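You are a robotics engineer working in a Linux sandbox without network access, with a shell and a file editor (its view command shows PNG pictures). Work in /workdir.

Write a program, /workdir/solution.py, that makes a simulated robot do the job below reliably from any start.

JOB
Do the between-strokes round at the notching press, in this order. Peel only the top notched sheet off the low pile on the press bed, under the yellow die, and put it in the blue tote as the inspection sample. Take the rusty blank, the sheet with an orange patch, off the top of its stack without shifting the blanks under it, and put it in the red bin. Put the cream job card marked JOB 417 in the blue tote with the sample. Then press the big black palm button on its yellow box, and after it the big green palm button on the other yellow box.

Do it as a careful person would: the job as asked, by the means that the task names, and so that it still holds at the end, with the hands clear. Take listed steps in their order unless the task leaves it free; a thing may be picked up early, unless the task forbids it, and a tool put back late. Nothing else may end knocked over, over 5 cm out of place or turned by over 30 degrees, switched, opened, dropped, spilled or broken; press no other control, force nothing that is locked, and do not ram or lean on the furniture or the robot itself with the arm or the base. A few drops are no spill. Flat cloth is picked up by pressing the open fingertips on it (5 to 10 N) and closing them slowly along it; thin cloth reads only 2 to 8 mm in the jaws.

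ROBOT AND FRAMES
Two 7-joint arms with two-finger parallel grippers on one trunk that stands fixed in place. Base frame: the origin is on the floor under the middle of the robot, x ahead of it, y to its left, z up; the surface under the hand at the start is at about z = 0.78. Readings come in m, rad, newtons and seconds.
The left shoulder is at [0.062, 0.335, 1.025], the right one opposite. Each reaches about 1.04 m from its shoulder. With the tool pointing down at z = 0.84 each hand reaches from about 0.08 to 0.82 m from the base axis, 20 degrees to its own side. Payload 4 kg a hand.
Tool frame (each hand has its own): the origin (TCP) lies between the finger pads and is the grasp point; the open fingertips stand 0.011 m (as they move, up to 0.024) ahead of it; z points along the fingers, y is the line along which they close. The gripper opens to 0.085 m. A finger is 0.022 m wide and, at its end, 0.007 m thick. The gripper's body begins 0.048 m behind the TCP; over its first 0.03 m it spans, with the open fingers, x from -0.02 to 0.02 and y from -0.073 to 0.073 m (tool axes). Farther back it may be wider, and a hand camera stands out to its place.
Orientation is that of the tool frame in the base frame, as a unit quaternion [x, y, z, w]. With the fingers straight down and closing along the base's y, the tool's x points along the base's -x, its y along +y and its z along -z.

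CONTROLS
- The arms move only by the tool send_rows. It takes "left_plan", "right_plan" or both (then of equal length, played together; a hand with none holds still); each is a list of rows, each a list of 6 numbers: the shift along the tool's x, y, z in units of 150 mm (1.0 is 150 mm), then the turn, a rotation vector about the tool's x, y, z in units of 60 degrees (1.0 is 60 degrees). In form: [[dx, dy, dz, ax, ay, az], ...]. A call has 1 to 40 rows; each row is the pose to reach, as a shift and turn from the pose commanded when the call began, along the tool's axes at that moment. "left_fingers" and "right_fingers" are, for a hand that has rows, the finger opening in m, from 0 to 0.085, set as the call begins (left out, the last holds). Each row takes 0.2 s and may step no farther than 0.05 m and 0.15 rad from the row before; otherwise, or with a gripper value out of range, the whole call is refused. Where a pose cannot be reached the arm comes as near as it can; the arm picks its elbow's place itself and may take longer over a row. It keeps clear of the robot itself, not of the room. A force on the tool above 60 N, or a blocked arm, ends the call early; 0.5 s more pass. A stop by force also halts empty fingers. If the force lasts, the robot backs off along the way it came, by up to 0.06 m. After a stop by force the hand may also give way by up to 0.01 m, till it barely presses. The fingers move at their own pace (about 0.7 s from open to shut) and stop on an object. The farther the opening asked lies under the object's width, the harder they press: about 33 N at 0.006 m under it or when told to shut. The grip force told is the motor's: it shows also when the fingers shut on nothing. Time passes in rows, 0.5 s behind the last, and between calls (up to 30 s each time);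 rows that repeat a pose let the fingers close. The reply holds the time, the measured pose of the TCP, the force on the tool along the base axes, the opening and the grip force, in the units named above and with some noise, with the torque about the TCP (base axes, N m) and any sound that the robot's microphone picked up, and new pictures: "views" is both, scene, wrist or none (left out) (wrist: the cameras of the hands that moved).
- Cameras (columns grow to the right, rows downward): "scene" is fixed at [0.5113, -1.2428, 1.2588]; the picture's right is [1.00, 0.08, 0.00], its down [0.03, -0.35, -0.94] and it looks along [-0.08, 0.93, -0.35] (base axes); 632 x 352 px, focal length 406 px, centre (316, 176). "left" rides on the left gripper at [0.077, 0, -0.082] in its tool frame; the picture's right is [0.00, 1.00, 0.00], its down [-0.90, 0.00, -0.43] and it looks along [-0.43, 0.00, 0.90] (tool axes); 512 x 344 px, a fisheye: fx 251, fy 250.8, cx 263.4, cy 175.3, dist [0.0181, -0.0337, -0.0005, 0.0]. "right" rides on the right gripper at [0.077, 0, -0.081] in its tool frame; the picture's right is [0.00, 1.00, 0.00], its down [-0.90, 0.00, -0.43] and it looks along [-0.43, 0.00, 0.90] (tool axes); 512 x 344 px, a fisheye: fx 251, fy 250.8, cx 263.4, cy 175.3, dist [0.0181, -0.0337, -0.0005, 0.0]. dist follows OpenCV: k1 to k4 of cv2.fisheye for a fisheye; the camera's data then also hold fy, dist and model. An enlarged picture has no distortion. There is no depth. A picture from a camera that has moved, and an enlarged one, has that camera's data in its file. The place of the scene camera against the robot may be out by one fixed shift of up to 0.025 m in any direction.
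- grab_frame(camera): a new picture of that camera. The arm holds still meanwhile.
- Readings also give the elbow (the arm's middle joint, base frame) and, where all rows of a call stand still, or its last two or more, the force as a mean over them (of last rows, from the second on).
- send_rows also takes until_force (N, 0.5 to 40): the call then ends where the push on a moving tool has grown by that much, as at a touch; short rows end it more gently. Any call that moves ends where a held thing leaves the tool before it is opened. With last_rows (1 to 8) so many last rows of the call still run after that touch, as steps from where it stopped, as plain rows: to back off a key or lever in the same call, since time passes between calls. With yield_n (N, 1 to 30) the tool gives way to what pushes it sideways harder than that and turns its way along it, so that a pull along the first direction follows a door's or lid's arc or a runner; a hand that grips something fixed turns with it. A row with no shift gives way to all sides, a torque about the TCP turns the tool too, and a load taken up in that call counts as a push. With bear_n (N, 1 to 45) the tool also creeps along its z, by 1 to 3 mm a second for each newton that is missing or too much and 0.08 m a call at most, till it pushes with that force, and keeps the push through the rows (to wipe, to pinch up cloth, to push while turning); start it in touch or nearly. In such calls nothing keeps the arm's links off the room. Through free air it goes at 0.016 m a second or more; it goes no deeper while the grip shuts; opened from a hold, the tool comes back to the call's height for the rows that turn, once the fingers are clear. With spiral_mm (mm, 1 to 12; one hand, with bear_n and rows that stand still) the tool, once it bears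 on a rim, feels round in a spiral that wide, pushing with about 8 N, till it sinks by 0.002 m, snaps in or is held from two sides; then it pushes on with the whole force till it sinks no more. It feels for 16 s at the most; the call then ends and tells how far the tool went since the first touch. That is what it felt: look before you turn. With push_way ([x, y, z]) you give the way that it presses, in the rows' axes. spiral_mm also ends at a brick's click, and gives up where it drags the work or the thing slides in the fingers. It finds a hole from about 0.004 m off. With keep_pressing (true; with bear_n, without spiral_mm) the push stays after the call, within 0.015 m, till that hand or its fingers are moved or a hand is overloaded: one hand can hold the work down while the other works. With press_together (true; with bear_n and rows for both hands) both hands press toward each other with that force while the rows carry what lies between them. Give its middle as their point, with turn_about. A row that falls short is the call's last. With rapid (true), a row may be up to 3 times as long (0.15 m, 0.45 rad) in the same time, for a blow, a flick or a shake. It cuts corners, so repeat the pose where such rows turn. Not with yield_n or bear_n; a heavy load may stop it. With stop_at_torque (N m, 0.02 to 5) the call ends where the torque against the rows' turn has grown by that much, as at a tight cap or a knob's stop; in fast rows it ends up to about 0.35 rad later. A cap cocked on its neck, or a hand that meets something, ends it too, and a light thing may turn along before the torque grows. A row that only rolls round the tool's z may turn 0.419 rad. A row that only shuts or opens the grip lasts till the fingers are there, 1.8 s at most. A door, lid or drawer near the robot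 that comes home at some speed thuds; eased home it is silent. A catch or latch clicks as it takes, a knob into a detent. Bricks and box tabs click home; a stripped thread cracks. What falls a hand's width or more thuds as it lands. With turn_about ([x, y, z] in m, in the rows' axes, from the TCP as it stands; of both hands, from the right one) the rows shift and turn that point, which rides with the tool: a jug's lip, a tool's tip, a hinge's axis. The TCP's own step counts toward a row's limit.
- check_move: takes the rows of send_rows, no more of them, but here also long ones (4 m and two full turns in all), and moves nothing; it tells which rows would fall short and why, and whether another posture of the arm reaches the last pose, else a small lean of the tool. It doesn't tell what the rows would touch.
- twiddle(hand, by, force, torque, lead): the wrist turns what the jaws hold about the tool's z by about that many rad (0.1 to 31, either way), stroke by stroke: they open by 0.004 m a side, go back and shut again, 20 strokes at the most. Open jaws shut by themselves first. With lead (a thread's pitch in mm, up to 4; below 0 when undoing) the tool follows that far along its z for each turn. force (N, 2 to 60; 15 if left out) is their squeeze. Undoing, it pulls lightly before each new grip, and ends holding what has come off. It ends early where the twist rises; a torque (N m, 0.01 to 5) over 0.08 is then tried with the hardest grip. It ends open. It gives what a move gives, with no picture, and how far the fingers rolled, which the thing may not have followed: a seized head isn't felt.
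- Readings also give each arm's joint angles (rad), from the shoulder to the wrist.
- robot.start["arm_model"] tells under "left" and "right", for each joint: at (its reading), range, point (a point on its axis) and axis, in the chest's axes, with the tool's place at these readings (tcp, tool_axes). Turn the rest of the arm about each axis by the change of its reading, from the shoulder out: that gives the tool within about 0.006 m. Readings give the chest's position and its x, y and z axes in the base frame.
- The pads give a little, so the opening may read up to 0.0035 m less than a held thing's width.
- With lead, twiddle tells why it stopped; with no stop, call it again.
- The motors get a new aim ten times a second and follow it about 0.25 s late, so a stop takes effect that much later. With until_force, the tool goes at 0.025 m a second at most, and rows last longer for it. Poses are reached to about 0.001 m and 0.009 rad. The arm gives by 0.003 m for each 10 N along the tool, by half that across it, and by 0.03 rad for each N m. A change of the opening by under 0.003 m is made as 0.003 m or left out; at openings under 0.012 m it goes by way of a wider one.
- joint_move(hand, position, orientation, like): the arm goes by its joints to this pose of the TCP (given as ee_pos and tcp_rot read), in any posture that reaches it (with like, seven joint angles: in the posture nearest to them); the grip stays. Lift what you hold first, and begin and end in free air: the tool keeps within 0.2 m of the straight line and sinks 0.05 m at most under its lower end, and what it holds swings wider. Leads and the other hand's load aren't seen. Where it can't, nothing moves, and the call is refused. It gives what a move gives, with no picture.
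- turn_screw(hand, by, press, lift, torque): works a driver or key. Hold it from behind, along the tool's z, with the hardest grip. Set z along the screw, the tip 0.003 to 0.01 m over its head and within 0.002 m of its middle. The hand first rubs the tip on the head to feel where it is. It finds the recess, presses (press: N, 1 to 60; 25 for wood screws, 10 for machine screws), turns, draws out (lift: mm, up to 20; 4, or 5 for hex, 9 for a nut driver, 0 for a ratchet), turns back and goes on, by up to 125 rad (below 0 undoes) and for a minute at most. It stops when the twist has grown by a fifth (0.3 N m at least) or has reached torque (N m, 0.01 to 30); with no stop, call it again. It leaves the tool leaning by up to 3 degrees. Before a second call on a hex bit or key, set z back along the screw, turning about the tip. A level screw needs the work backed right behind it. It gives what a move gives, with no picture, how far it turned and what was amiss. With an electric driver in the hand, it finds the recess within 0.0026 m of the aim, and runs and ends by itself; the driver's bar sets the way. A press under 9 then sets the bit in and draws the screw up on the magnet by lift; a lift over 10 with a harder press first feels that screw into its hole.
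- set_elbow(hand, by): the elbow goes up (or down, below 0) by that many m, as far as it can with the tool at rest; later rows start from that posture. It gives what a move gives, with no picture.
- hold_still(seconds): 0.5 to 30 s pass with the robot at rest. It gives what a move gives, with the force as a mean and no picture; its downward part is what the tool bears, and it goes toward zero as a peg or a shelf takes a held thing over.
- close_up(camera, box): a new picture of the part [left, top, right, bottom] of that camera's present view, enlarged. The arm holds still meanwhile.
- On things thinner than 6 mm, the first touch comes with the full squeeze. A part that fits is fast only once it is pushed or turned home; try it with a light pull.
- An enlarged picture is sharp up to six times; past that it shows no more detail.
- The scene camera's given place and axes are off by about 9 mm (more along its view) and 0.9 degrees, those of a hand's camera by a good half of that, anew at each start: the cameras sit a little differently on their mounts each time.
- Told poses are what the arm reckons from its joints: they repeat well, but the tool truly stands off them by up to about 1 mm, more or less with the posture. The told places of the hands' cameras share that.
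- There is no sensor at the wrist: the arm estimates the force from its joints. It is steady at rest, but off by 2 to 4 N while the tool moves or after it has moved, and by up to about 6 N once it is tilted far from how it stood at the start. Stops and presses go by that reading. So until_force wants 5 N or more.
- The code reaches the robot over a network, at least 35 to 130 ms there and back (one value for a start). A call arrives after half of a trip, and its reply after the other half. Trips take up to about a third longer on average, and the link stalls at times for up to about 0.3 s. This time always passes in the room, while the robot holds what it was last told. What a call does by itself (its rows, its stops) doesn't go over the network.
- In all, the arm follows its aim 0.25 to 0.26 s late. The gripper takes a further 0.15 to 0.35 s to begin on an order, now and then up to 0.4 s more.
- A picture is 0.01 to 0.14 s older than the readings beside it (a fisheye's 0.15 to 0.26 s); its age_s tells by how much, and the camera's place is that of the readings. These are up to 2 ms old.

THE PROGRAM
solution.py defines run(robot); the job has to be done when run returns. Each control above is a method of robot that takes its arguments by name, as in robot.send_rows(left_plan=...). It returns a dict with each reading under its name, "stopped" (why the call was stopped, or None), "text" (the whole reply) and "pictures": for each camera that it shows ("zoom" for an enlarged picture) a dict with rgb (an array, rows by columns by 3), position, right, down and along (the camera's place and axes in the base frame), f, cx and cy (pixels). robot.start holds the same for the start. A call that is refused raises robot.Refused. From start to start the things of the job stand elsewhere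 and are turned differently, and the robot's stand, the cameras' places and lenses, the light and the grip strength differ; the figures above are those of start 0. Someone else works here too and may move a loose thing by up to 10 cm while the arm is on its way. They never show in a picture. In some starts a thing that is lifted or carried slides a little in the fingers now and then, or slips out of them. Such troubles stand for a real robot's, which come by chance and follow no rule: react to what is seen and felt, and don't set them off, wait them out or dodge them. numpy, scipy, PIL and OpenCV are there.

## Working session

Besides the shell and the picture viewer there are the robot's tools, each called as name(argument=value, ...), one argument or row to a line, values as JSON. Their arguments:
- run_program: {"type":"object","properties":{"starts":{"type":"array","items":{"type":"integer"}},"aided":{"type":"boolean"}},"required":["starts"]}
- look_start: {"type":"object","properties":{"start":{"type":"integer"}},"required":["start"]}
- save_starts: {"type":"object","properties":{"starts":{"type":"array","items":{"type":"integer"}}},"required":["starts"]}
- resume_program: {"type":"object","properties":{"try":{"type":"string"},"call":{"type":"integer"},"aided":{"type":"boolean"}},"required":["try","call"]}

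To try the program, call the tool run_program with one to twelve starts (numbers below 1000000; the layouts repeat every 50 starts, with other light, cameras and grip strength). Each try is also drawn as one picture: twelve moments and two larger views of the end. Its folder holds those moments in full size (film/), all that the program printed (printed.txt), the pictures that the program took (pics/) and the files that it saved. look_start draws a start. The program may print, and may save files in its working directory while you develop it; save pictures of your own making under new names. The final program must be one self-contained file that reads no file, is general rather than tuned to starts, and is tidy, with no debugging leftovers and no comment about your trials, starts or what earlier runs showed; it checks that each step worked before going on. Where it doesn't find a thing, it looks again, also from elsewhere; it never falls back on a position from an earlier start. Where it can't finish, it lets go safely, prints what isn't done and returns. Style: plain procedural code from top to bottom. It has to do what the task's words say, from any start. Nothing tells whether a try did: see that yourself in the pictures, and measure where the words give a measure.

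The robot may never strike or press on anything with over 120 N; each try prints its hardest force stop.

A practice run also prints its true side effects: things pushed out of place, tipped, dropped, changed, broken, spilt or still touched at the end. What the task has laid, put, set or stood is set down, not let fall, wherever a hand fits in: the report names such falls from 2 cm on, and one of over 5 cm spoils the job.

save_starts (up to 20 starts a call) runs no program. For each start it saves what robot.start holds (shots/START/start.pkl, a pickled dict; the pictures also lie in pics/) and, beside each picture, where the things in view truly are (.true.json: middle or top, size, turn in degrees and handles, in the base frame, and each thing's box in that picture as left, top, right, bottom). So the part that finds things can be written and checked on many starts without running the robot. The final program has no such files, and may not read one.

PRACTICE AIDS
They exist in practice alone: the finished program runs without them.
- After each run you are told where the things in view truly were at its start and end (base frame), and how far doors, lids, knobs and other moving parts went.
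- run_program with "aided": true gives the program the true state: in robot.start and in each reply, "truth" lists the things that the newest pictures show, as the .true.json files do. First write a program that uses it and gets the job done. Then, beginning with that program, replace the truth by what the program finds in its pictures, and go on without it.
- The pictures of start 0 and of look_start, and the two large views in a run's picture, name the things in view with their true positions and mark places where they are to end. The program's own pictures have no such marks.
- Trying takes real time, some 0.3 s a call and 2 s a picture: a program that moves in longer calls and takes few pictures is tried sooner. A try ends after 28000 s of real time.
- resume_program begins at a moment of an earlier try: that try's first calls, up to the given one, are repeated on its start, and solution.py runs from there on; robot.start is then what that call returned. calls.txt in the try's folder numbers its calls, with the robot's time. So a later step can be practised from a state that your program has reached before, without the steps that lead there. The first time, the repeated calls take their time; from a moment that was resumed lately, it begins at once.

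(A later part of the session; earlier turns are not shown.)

```bash
cd /workdir && cat src/p3.py src/shim.py
```

```text
# ---------------------------------------------------------------- taking a flat thing

def facing(flat, angle):
    """The flat's centre, its own heading nearest to angle, and its size along and across that."""
    at, long_side = places[flat["name"]]
    quarters = round((angle - long_side) / 90)
    length, width = flat["size"][::-1] if quarters % 2 else flat["size"]
    return at, long_side + 90 * quarters, length, width


def grip_pose(grip, far_edge, angle, tilt, pitch=None, spare=0.0):
    """Tool pose with the flat tilted up about its far edge and the pads sloping by pitch.

    The near edge rests on the lower pad and the upper fingertip on the flat's face,
    with the jaws spare wider than that.
    """
    pads = tilted(angle, tilt if pitch is None else pitch)
    skew = np.radians(grip["skew"])
    along, across = pads @ [np.cos(skew), np.sin(skew), 0], pads[:, 2] * grip["roll"]
    gape = 0.0 if pitch is None else grip["depth"] * np.tan(np.radians(pitch - tilt))
    near_edge = far_edge + tilted(angle, tilt) @ [-grip["length"], grip["offset"], 0]
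    tip = near_edge + pads @ [grip["depth"] - 0.011 * abs(np.sin(skew)), 0.012 * np.sin(skew), (gape - spare) / 2]
    return tip - along * tip_ahead(gape), np.column_stack([np.cross(across, along), across, along])


def jaw_gape(grip):
    return grip["depth"] * np.tan(np.radians(grip["pitch"])) + JAW_PLAY


def view_pose(flat, at, angle):
    """Pose from which the hand's camera sees the whole flat, also once it is slid out."""
    back = facing(flat, angle)[2] / 2 + flat["standoff"]
    return at - back * heading(angle) + 0.11 * UP, camera_up(angle, flat["lean"])


def slide_pose(flat, at, angle):
    """Pose that puts both fingertips on the flat, well over its support."""
    rotation = camera_up(angle, flat["lean"])
    return at + flat["spot"] * heading(angle) - rotation @ [-0.011, 0, tip_ahead(flat["spread"])], rotation


def pinch_way(grip, at, angle):
    """Poses from the side of the overhanging flat to the pinch."""
    pinch = grip_pose(grip, at + heading(angle) * grip["length"] / 2, angle, 0, grip["pitch"], JAW_PLAY)
    back = pinch[0] - (grip["depth"] + 0.01) * tilted(angle, grip["pitch"])[:, 0] + 0.005 * UP
    return [(back + 0.09 * UP, pinch[1]), (back, pinch[1]), raised(pinch, 0.005), pinch]


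def taking_way(flat, grip, remaining):
    """The poses to look at the flat, slide it by remaining and pinch it, and their clearance."""
    at, angle, _, _ = facing(flat, grip["angle"])
    view, slide = view_pose(flat, at, angle), slide_pose(flat, at, angle)
    back = -remaining * heading(angle)
    pinch = [raised(view, 0.04)] + pinch_way(grip, at + back, angle)
    gap = min(clearance([view, slide, (slide[0] + back, slide[1])], flat["spread"], target="bench"),
              clearance(between(view, pinch, 0.03, 0.3), jaw_gape(grip)))
    return [view, slide] + pinch, gap


def grip_choices(flat, wanted, remaining):
    """(cost, grip, way) of the pinches at one edge that keep clear; off its middle only where that is cheaper."""
    _, angle, length, width = facing(flat, wanted)
    choices = []
    for skew, roll in itertools.product((0, 20, 40, 60), (1, -1)):
        cheapest = np.inf
        for offset, pitch in itertools.product((0, -0.1, 0.1, -0.2, 0.2, -0.3, 0.3), flat["pitches"]):
            cost = 0.004 * (pitch - flat["pitches"][0]) ** 3 + 0.05 * skew + 6 * abs(offset)
            if cost < cheapest:
                grip = dict(angle=angle, length=length, width=width, depth=flat["depth"],
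                            pitch=pitch, roll=roll, skew=skew * roll, offset=offset * width)
                way, gap = taking_way(flat, grip, remaining)
                if cost + crowding(gap) < cheapest:
                    cheapest = cost + crowding(gap)
                    choices.append((cheapest, grip, way))
    return choices


def plan_grip(flat, box, angles, remaining):
    """The easiest grip, if any, with its hand and way, with which the flat can also be set down in the box."""
    choices = [choice for angle in angles for choice in grip_choices(flat, angle, remaining)]
    best = np.inf, None, None
    for (cost, grip, way), hand in itertools.product(sorted(choices, key=lambda choice: choice[0]), SIDE):
        way = [overhead(hand, way[0])] + way
        arm = postures(hand, way) if cost + 1.8 < best[0] and hand in flat["hands"] else []
        placings = plan_placings(dict(grip, hand=hand), box) if arm and cost + arm[0][0] + 1.2 < best[0] else []
        if placings and cost + arm[0][0] + placings[0][0] < best[0]:
            best = cost + arm[0][0] + placings[0][0], dict(grip, hand=hand), way
    note("GRIP", best[1] and [best[1][k] for k in "hand angle pitch roll skew offset".split()], best[0])
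    return best[1:]


def unmoved(name, before, distance):
    at, angle = places[name]
    return np.linalg.norm(at - before[0]) < distance and abs(angle - before[1]) < 8


def inspect(flat):
    """Measure the flat, and the boxes near it, from close by."""
    hand = flat["hands"][0]
    at, angle, _, _ = facing(flat, 0)
    view = raised(view_pose(flat, at, angle), 0.02)
    use_only(hand)
    travel(hand, [overhead(hand, view), view])
    locate([look(hand)], (TOTE, BIN))
    move(hand, [view])
    find_at_home(look(hand), flat, angle)


def approach(flat, box):
    """Bring a hand to where it sees the flat closely; returns a grip that suits things as they lie now."""
    name = flat["name"]
    for _ in range(4):
        planned = places[name]
        grip, way = plan_grip(flat, box, flat["edges"], flat["slide"])
        if not grip:
            inspect(flat)
            continue
        hand = grip["hand"]
        use_only(hand)
        travel(hand, way)
        locate([look(hand)], [TOTE, BIN] + [CARD] * (flat is CARD))
        way, gap = taking_way(flat, grip, flat["slide"])
        if not unmoved(name, planned, 0.03) or gap < 0.001:
            continue
        move(hand, way[:1], fingers=flat["spread"])
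        if not find_at_home(look(hand), flat, grip["angle"]):
            search(name, flat, flat["hands"])
        elif taking_way(flat, grip, flat["slide"])[1] > 0.001:
            return grip
    raise RuntimeError(f"no way was found to take the {name}")


def slide_to(hand, flat, goal, angle):
    """Press the fingertips on the flat and draw it to the goal, turning it to the heading."""
    at, now, _, _ = facing(flat, angle)
    pose = slide_pose(flat, at, now)
    end = slide_pose(flat, goal + flat["lag"] * (goal - at) / np.linalg.norm(goal - at), angle)
    move(hand, [(pose[0] - 0.03 * heading(now) + 0.04 * UP, pose[1]), raised(pose, 0.01)], settle=2)
    touch(hand, pose, 0.005, 0.006)
    push = dict(bear_n=flat["press"], push_way=(pose[1].T @ -UP).tolist(), settle=2)
    send(hand, [(tool(hand)[0], pose[1])], **push)
    send(hand, [(tool(hand)[0] + end[0] - pose[0], end[1])], step=0.004, **push)
    send(hand, [(tool(hand)[0] + 0.025 * UP, end[1])], step=0.015, settle=0)


def draw_out(flat, grip):
    """Slide the flat until it squarely overhangs the support on which it lay at home; tells whether it does."""
    hand, name = grip["hand"], flat["name"]
    for _ in range(6):
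        angle = grip["angle"]
        goal = grip["home"] - flat["slide"] * heading(angle)
        at, now, _, _ = facing(flat, angle)
        along, across, _ = np.abs((at - goal) @ turned(UP, angle))
        if along < 0.0025 and across < flat["leeway"] and abs(now - angle) < 4:
            return True
        slide_to(hand, flat, goal, angle)
        move(hand, [view_pose(flat, grip["home"], angle)])
        remember(name, goal + 0.3 * (at - goal), places[name][1] + 0.8 * (angle - now))
        view = look(hand)
        locate([view], (TOTE, BIN))
        if not find_flat(view, flat, angle, NEAR) and not find_astray(view, flat, grip):
            break
        if flat is CARD:
            follow_cork(view, grip)
    return False


def pinch_up(flat, grip):
    """Close the jaws on the overhanging edge and tilt the flat up into them; tells whether it is held."""
    hand, (at, angle, length, _) = grip["hand"], facing(flat, grip["angle"])
    way = pinch_way(grip, at, angle)
    move(hand, [raised(tool(hand), 0.04)] + way[:2], fingers=jaw_gape(grip))
    move(hand, way[2:3], step=0.01)
    # The upper fingertip holds the flat down, or the closing jaws would squirt it away.
    sink = touch(hand, way[3], 0.003, 0.007) - flat["preload"]
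    pressed = raised(way[3], sink)
    send(hand, [pressed], settle=2)
    send(hand, [pressed], start=pressed, fingers=0, settle=2)
    far_edge, pitch = at + heading(angle) * length / 2, grip["pitch"]
    if flat["name"] == CARD["name"]:
        # Tilted slowly, the card would push its light block along.
        arc = [grip_pose(grip, far_edge + 0.02 * UP - 0.008 * heading(angle), angle, pitch)]
        call("send_rows", **{hand + "_plan": as_rows(pressed, arc * 3)}, rapid=True)
    else:
        arc = [grip_pose(grip, far_edge + 0.004 * share * heading(angle) + (1 - share) * sink * UP,
                         angle, pitch * share, pitch) for share in np.arange(1, 17) / 16]
        send(hand, arc, start=pressed)
    if holding(hand) and opening(hand) < flat["thickest"]:
        return True
    if opening(hand) >= flat["thickest"]:
        send(hand, arc[len(arc) // 4:][::-1], step=0.01)
    send(hand, [tool(hand)], fingers=jaw_gape(grip), settle=3)
    send(hand, [(tool(hand)[0] + way[1][0] - way[3][0], way[1][1]), way[0]], step=0.015)
    return False


def find_again(flat, grip):
    """Measure the flat on its support; tells whether it is there and faces the way that the grip needs."""
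    hand, home, angle = grip["hand"], grip["home"], grip["angle"]
    pose = view_pose(flat, home, angle)
    use_only(hand)
    travel(hand, [overhead(hand, pose), pose] + pinch_way(grip, home - flat["slide"] * heading(angle), angle))
    move(hand, [pose], fingers=flat["spread"])
    view = look(hand)
    found = find_astray(view, flat, grip)
    if found and flat is CARD:
        follow_cork(view, grip)
    return found and facing(flat, angle)[2] == grip["length"]


# ---------------------------------------------------------------- fetching a flat that fell on the bench

def fallen(flat):
    """The flat as it is to be found and handled on the bench."""
    return dict(flat, fallen=True, top=BENCH + 0.002, least=0.85, hands=list(SIDE), standoff=0.047, lean=75,
                spread=min(flat["size"][1] - 0.026, 0.085), spot=0, slide=0, leeway=0.003)


def sweep_gap(flat, start, end):
    """How closely the flat, once under way, passes anything on the bench between two places."""
    outline = itertools.product(*(np.linspace(-side / 2, side / 2, 9) for side in flat["size"]), [0], [0])
    path = between((start[0], turned(UP, start[1])), [(end[0], turned(UP, end[1]))], 0.015, 0.2)
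    return swept_gap(np.array(list(outline)), path[1:] or path, "bench")


def plan_drag(flat, start, end):
    """The easiest hand, if any, side of the flat and way with which it is slid between two places."""
    best = np.inf, None
    for side, hand in itertools.product((0, 90, 180, 270), SIDE):
        ends = [slide_pose(flat, at, angle + side) for at, angle in (start, end)]
        cost = crowding(clearance(between(ends[0], ends, 0.02, 0.2), flat["spread"], target="bench"))
        way = [overhead(hand, ends[0]), *ends]
        arm = postures(hand, way) if cost < best[0] else []
        if arm and cost + arm[0][0] < best[0]:
            best = cost + arm[0][0], (hand, side, way)
    return best[1]


def next_drag(flat, goal):
    """The next place on the flat's way to the goal, which may lead round a corner, and the drag to it."""
    start = places[flat["name"]]
    field = level_grid(places["black"][0] * [1, 1, 0] + [-0.11, 0, goal[0][2]], 0, (0.3, 1.2), 0.02).reshape(-1, 3)
    detours = np.linalg.norm(field - start[0], axis=1) + np.linalg.norm(field - goal[0], axis=1)
    stops = [goal, *itertools.product(field[np.argsort(detours)[:400]], np.linspace(start[1], goal[1], 3))]
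    for margin, stop in itertools.product((0.006, 0, -0.006), stops):
        if sweep_gap(flat, start, stop) > margin and sweep_gap(flat, stop, goal) > margin:
            drag = plan_drag(flat, start, stop)
            if drag and plan_drag(flat, stop, goal):
                return stop, drag
    raise RuntimeError(f"the fallen {flat['name']} cannot be slid to the bench's edge")


def edge_grip(flat, box):
    """A place between the palm buttons where a corner of the flat stands out over the bench, and a grip for it.

    The hand comes from beyond the bench's far edge, and its upper fingertip bears just inside that edge.
    """
    name, (at, now), angle = flat["name"], places[flat["name"]], 120
    ends = sorted((now + (angle + turn - now + 90) % 180 - 90 for turn in (0, 90)), key=lambda end: abs(end - now))
    for y, end, pitch in itertools.product((-0.17, -0.19, -0.15), ends, flat["pitches"][:-3:-1]):
        places[name] = at, end
        _, _, length, width = facing(flat, angle)
        grip = dict(hand="right", angle=angle, length=length, width=width, depth=flat["depth"], pitch=pitch,
                    roll=-1, skew=-20, offset=-0.2 * width)
        fingertip = places["black"][0] * [1, 1, 0] + [BENCH_EDGE - 0.007, y, flat["top"]]
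        inward = [length / 2 - flat["depth"] / np.cos(np.radians(pitch)), 0.2 * width - 0.005, 0]
        goal = places[name] = fingertip + turned(UP, angle) @ inward, end
        way, gap = taking_way(flat, grip, 0)
        places[name] = at, now
        if gap > 0.002 and sweep_gap(flat, goal, goal) > 0.004 and postures("right", way) and plan_placings(grip, box):
            return goal, dict(grip, home=goal[0])
    raise RuntimeError(f"there is no room to take the fallen {name}")


def fetch(hand, flat, box):
    """Find the flat on the bench and slide it to the edge; returns a grip for it there."""
    name, view = flat["name"], look(hand)
    if not locate([view], [flat]):
        view = search(name, flat, flat["hands"])
    locate([view], (CORK, TOTE, BIN))
    goal, grip = edge_grip(flat, box)
    for _ in range(6):
        if unmoved(name, goal, 0.02):
            return grip
        stop, (hand, side, way) = next_drag(flat, goal)
        note("FETCH", places[name], goal, stop, hand, side)
        use_only(hand)
        travel(hand, way)
        move(hand, way[:1], fingers=flat["spread"])
        slide_to(hand, flat, stop[0], stop[1] + side)
        remember(name, *stop)
        locate([search(name, flat, [hand] + flat["hands"])], (CORK, TOTE, BIN))
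    raise RuntimeError(f"the fallen {name} would not slide")


# ---------------------------------------------------------------- setting it down

def placing_way(grip, box, quarter, tilt):
    """Poses from above the box to the flat's far edge on its floor, and the way out."""
    at, long_side = places[box["name"]]
    angle = long_side + 90 * quarter
    reach = min(box["floor"][quarter % 2] / 2 - 0.007, grip["length"] / 2 + 0.05)
    slack = (box["floor"][1 - quarter % 2] - grip["width"]) / 2 - 0.008
    aside = np.clip(grip["skew"] * 0.0008, -slack, slack)
    far_edge = at * [1, 1, 0] + (BENCH + 0.004) * UP + reach * heading(angle) + aside * heading(angle + 90)
    entry = far_edge - min(0.035, reach) * heading(angle)
    steep = max(tilt, 80)
    above, down = grip_pose(grip, entry, angle, steep), grip_pose(grip, far_edge, angle, tilt)
    out = down[0] - (grip["depth"] + 0.015) * tilted(angle, tilt)[:, 0], down[1]
    return [raised(above, 1.17 - above[0][2]), raised(above, box["top"] - BENCH + 0.025), raised(above, 0.05),
            raised(down, 0.035), down, out, raised(out, 0.1)]


def plan_placings(grip, box):
    """(cost, grip as the flat will lie, side of the box, tilt), cheapest first."""
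    flipped = dict(grip, roll=-grip["roll"], skew=-grip["skew"], offset=-grip["offset"])
    options = []
    for quarter, (extra, held) in itertools.product(range(4), ((0, grip), (1, flipped))):
        along, across = box["floor"][::-1] if quarter % 2 else box["floor"]
        if grip["length"] > along - 0.01 or grip["width"] > across - 0.02:
            continue
        costs = {}
        for tilt in range(34, 83, 4):
            way = placing_way(held, box, quarter, tilt)
            costs[tilt] = tilt / 40 + crowding(min(clearance(between(way[1], way[2:5], 0.02, 0.1), 0),
                                                   clearance(between(way[4], way[4:], 0.02, 0.1), 0.016)))
        for tilt in sorted(costs, key=costs.get)[:4:3]:
            arm = np.isfinite(costs[tilt]) and postures(grip["hand"], placing_way(held, box, quarter, tilt))
            if arm:
                options.append((costs[tilt] + extra + arm[0][0], held, quarter, tilt))
    return sorted(options, key=lambda option: option[0])


def hover(grip, box, options):
    """Bring the held flat over the box, wherever that stands now; returns the placing way."""
    hand, name = grip["hand"], box["name"]
    for _ in range(4):
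        planned = places[name]
        if not options:
            raise RuntimeError(f"the {name} is out of reach")
        _, held, quarter, tilt = options[0]
        note("PUT", quarter, tilt, held["roll"] == grip["roll"], [round(float(o[0]), 2) for o in options])
        travel(hand, placing_way(held, box, quarter, tilt))
        if name not in locate([look(hand)], [box]):
            search(name, box, [hand])
            travel(hand, placing_way(held, box, quarter, tilt))
        if unmoved(name, planned, 0.02):
            return placing_way(held, box, quarter, tilt)
        options = plan_placings(grip, box)
    raise RuntimeError(f"the {name} would not stay in its place")


def set_down(hand, way):
    """Stand the held flat on its far edge, leaning over, and let it go; it may have slid out a little."""
    move(hand, way[1:4], settle=0)
    lift = lower(hand, way[4], 0.033, 0.006)
    send(hand, [tool(hand)], fingers=0.016, settle=3)
    move(hand, [raised(pose, max(lift, 0)) for pose in way[5:]], step=0.015)
    move(hand, way[:1])


def carry(flat, grip, box, options):
    """Lift the held flat clear and set it down in the box; tells whether it stayed in the jaws until there."""
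    hand = grip["hand"]
    for _ in range(3):
        try:
            rise(hand, -heading(grip["angle"]) * (0.02 if flat is SHEET else 0))
            set_down(hand, hover(grip, box, options))
            return True
        except RuntimeError as trouble:
            note("TROUBLE", trouble)
            if not holding(hand):
                at, angle = places[box["name"]]
                inside = np.all(np.abs((tool(hand)[0] - at) @ turned(UP, angle))[:2] < np.divide(box["mouth"], 2))
                rise(hand)
                return inside
    raise RuntimeError(f"the {flat['name']} could not be set down")


def seen_in(hand, flat, box):
    """Look for the flat in the box, from elsewhere too if need be."""
    if lies_in(look(hand), flat, box):
        return True
    for pitch in (70, 100):
        travel(hand, [(places[box["name"]][0] + 0.2 * UP, camera_up(0, pitch))])
        if lies_in(look(hand), flat, box):
            return True
    return False


def transfer(thing, box):
    """Take the flat thing, and only that, set it down in the box and see that it lies there."""
    flat, grip = thing, approach(thing, box)
    grip["home"], grip["angle"], _, _ = facing(flat, grip["angle"])
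    for _ in range(5):
        state["grip"] = grip
        if draw_out(flat, grip):
            options = plan_placings(grip, box)
            if pinch_up(flat, grip) and carry(flat, grip, box, options) and seen_in(grip["hand"], thing, box):
                return
        if not find_again(flat, grip):
            flat = fallen(thing)
            grip = fetch(grip["hand"], flat, box)
            if not find_again(flat, grip):
                break
    raise RuntimeError(f"the {flat['name']} slipped and could not be taken again")


# ---------------------------------------------------------------- the palm buttons

def button_poses(colour):
    """Poses to look at the button and to touch it with the shut fingers, turned clear of the boxes."""
    top = places[colour][0] * [1, 1, 0] + (BUTTON_TOP + tip_ahead(0)) * UP
    angle = max((0, 30, -30, 60, -60, 90, -90), key=lambda angle: min(
        clearance([(top - 0.008 * UP, camera_up(angle, 90))], 0, target=colour), 0.02))
    return (top - 0.02 * heading(angle) + 0.12 * UP, camera_up(angle, 90)), (top, camera_up(angle, 90))


def push_home(hand, top):
    """Press down in small steps until the button has clicked and sinks no more; tells whether it clicked."""
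    aim = raised(top, 0.006)
    move(hand, [raised(top, 0.05), aim], fingers=0, settle=4)
    idle = state["reply"][hand + "_wrist_force"][2]
    clicked = False
    for depth in np.arange(0.002, 0.028, 0.003):
        height = tool(hand)[0][2]
        stopped = send(hand, [raised(top, -depth)], start=aim)
        aim = raised(top, -depth)
        clicked = clicked or "click" in state["reply"]["text"]
        force = state["reply"][hand + "_wrist_force"][2] - idle
        if stopped or force > 45 or clicked and force > 10 and height - tool(hand)[0][2] < 0.001:
            break
    send(hand, [raised(top, 0.03)], step=0.02, start=None if stopped else aim)
    return clicked


def press_button(colour):
    hand = "left" if places[colour][0][1] > 0 else "right"
    use_only(hand)
    for _ in range(3):
        view, top = button_poses(colour)
        travel(hand, [overhead(hand, view), view, top])
        move(hand, [view], fingers=0.085)
        if colour not in locate([look(hand)], (TOTE, BIN, BUTTON_BOX)):
            search(colour, BUTTON_BOX, [hand])
        elif push_home(hand, button_poses(colour)[1]):
            rise(hand)
            return
    raise RuntimeError(f"the {colour} palm button did not click")


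# ---------------------------------------------------------------- the round

def let_go():
    """Lay whatever a hand still holds on the bare bench, and take both hands up."""
    for hand in SIDE:
        rise(hand)
        if holding(hand) and "grip" in state:
            spot = dict(name=hand + " spot", top=BENCH + 0.04, floor=(0.22, 0.22))
            for _, held, quarter, tilt in plan_placings(state["grip"], spot)[:1]:
                way = placing_way(held, spot, quarter, tilt)
                travel(hand, way)
                set_down(hand, way)


def run(robot):
    state.clear()
    places.clear()
    state.update(robot=robot, reply=robot.start, mounts={hand: np.zeros(6) for hand in SIDE})
    steps = [("the notched sheet into the blue tote", transfer, SHEET, TOTE),
             ("the rusty blank into the red bin", transfer, BLANK, BIN),
             ("the job card into the blue tote", transfer, CARD, TOTE),
             ("pressing the black palm button", press_button, "black"),
             ("pressing the green palm button", press_button, "green")]
    try:
        survey()
        while steps:
            _, action, *things = steps[0]
            action(*things)
            del steps[0]
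        print("The round is done.")
    except (RuntimeError, robot.Refused) as trouble:
        note("FAILED", trouble)
        print(f"Stopped: {trouble}. Not done: {'; '.join(step[0] for step in steps)}.")
        try:
            let_go()
        except (RuntimeError, robot.Refused) as further:
            print(f"The hands could not be cleared: {further}.")


import builtins as _b, json as _json, sys as _sys
np.set_printoptions(precision=4, suppress=True, linewidth=200)
_LOG = open("log.txt", "w")
def note(*a): _b.print(*a, file=_LOG, flush=True)
_call = call
_N = [0]; _TRUTH = {}; _LAST = {}; _SEEN = {}
def call(control, **a):
    f = _sys._getframe(1); chain = []
    while f and f.f_code.co_name != "run": chain.append(f.f_code.co_name); f = f.f_back
    try: r = _call(control, **a)
    except Exception as e:
        note("   REFUSED", control, str(e)[:200]); raise
    _N[0] += 1
    if control == "hold_still": return r
    h = a.get("hand") or a.get("camera") or ("left" if "left_plan" in a else "right")
    if h not in SIDE: h = "right"
    heard = [l for l in r["text"].split("\n") if l.startswith("heard")]
    note("%3d %5.1f %s %-10s" % (_N[0], r["clock"], h[0], control[:10]), "<".join(chain[:3]), np.array(r[h + "_ee_pos"]), "F", np.array(r[h + "_wrist_force"]), "w", r[h + "_width"], r[h + "_grip_force"],
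         np.array(r[h + "_joint angles"]).round(1) if control == "joint_move" else "", (r["stopped"] or "").split(": ")[-1][:28], *heard)
    if "truth" in r and 0.0003 < r[h + "_width"] < 0.005:
        p, R = tool(h); ts = [t for t in r["truth"] if t["name"] in ("job card", "notched sheet", "rusty blank")]
        if ts:
            t = min(ts, key=lambda t: np.linalg.norm(t["centre"] - p)); note("      HELD", t["name"], (R.T @ (t["centre"] - p)).round(3))
    if "truth" in r: _SEEN.update({(t["name"], round(t["centre"][2], 2) if 0 else 0): t for t in sorted(r["truth"], key=lambda t: t["centre"][2])})
    if "truth" in r and control in ("grab_frame", "close_up"):
        _TRUTH[_N[0]] = dict(who=chain[:4], truth=r["truth"]); _json.dump(_TRUTH, open("truth.json", "w"))
        for n in ("dispatch tote", "reject bin", "job card", "notched sheet", "rusty blank", "sanding block"):
            ts = [t for t in r["truth"] if t["name"] == n]
            if ts:
                t = max(ts, key=lambda t: t["centre"][2])
                if n in _LAST and np.linalg.norm(np.subtract(t["centre"], _LAST[n])) > 0.003: note("      TRUE", n, t["centre"], t["yaw"], "tilt", t["tilt"])
                _LAST[n] = t["centre"]
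    return r

_remember = remember
def remember(name, at, angle):
    _remember(name, at, angle)
    t = _SEEN.get(({"blue tote": "dispatch tote", "red bin": "reject bin", "black": "black palm button", "green": "green palm button"}.get(name, name), 0))
    if t: note("      ERR", name, (1000 * (at - t["centre"])[:2]).round(1), round((angle - t.get("yaw", angle) + 45) % 90 - 45, 1))
```

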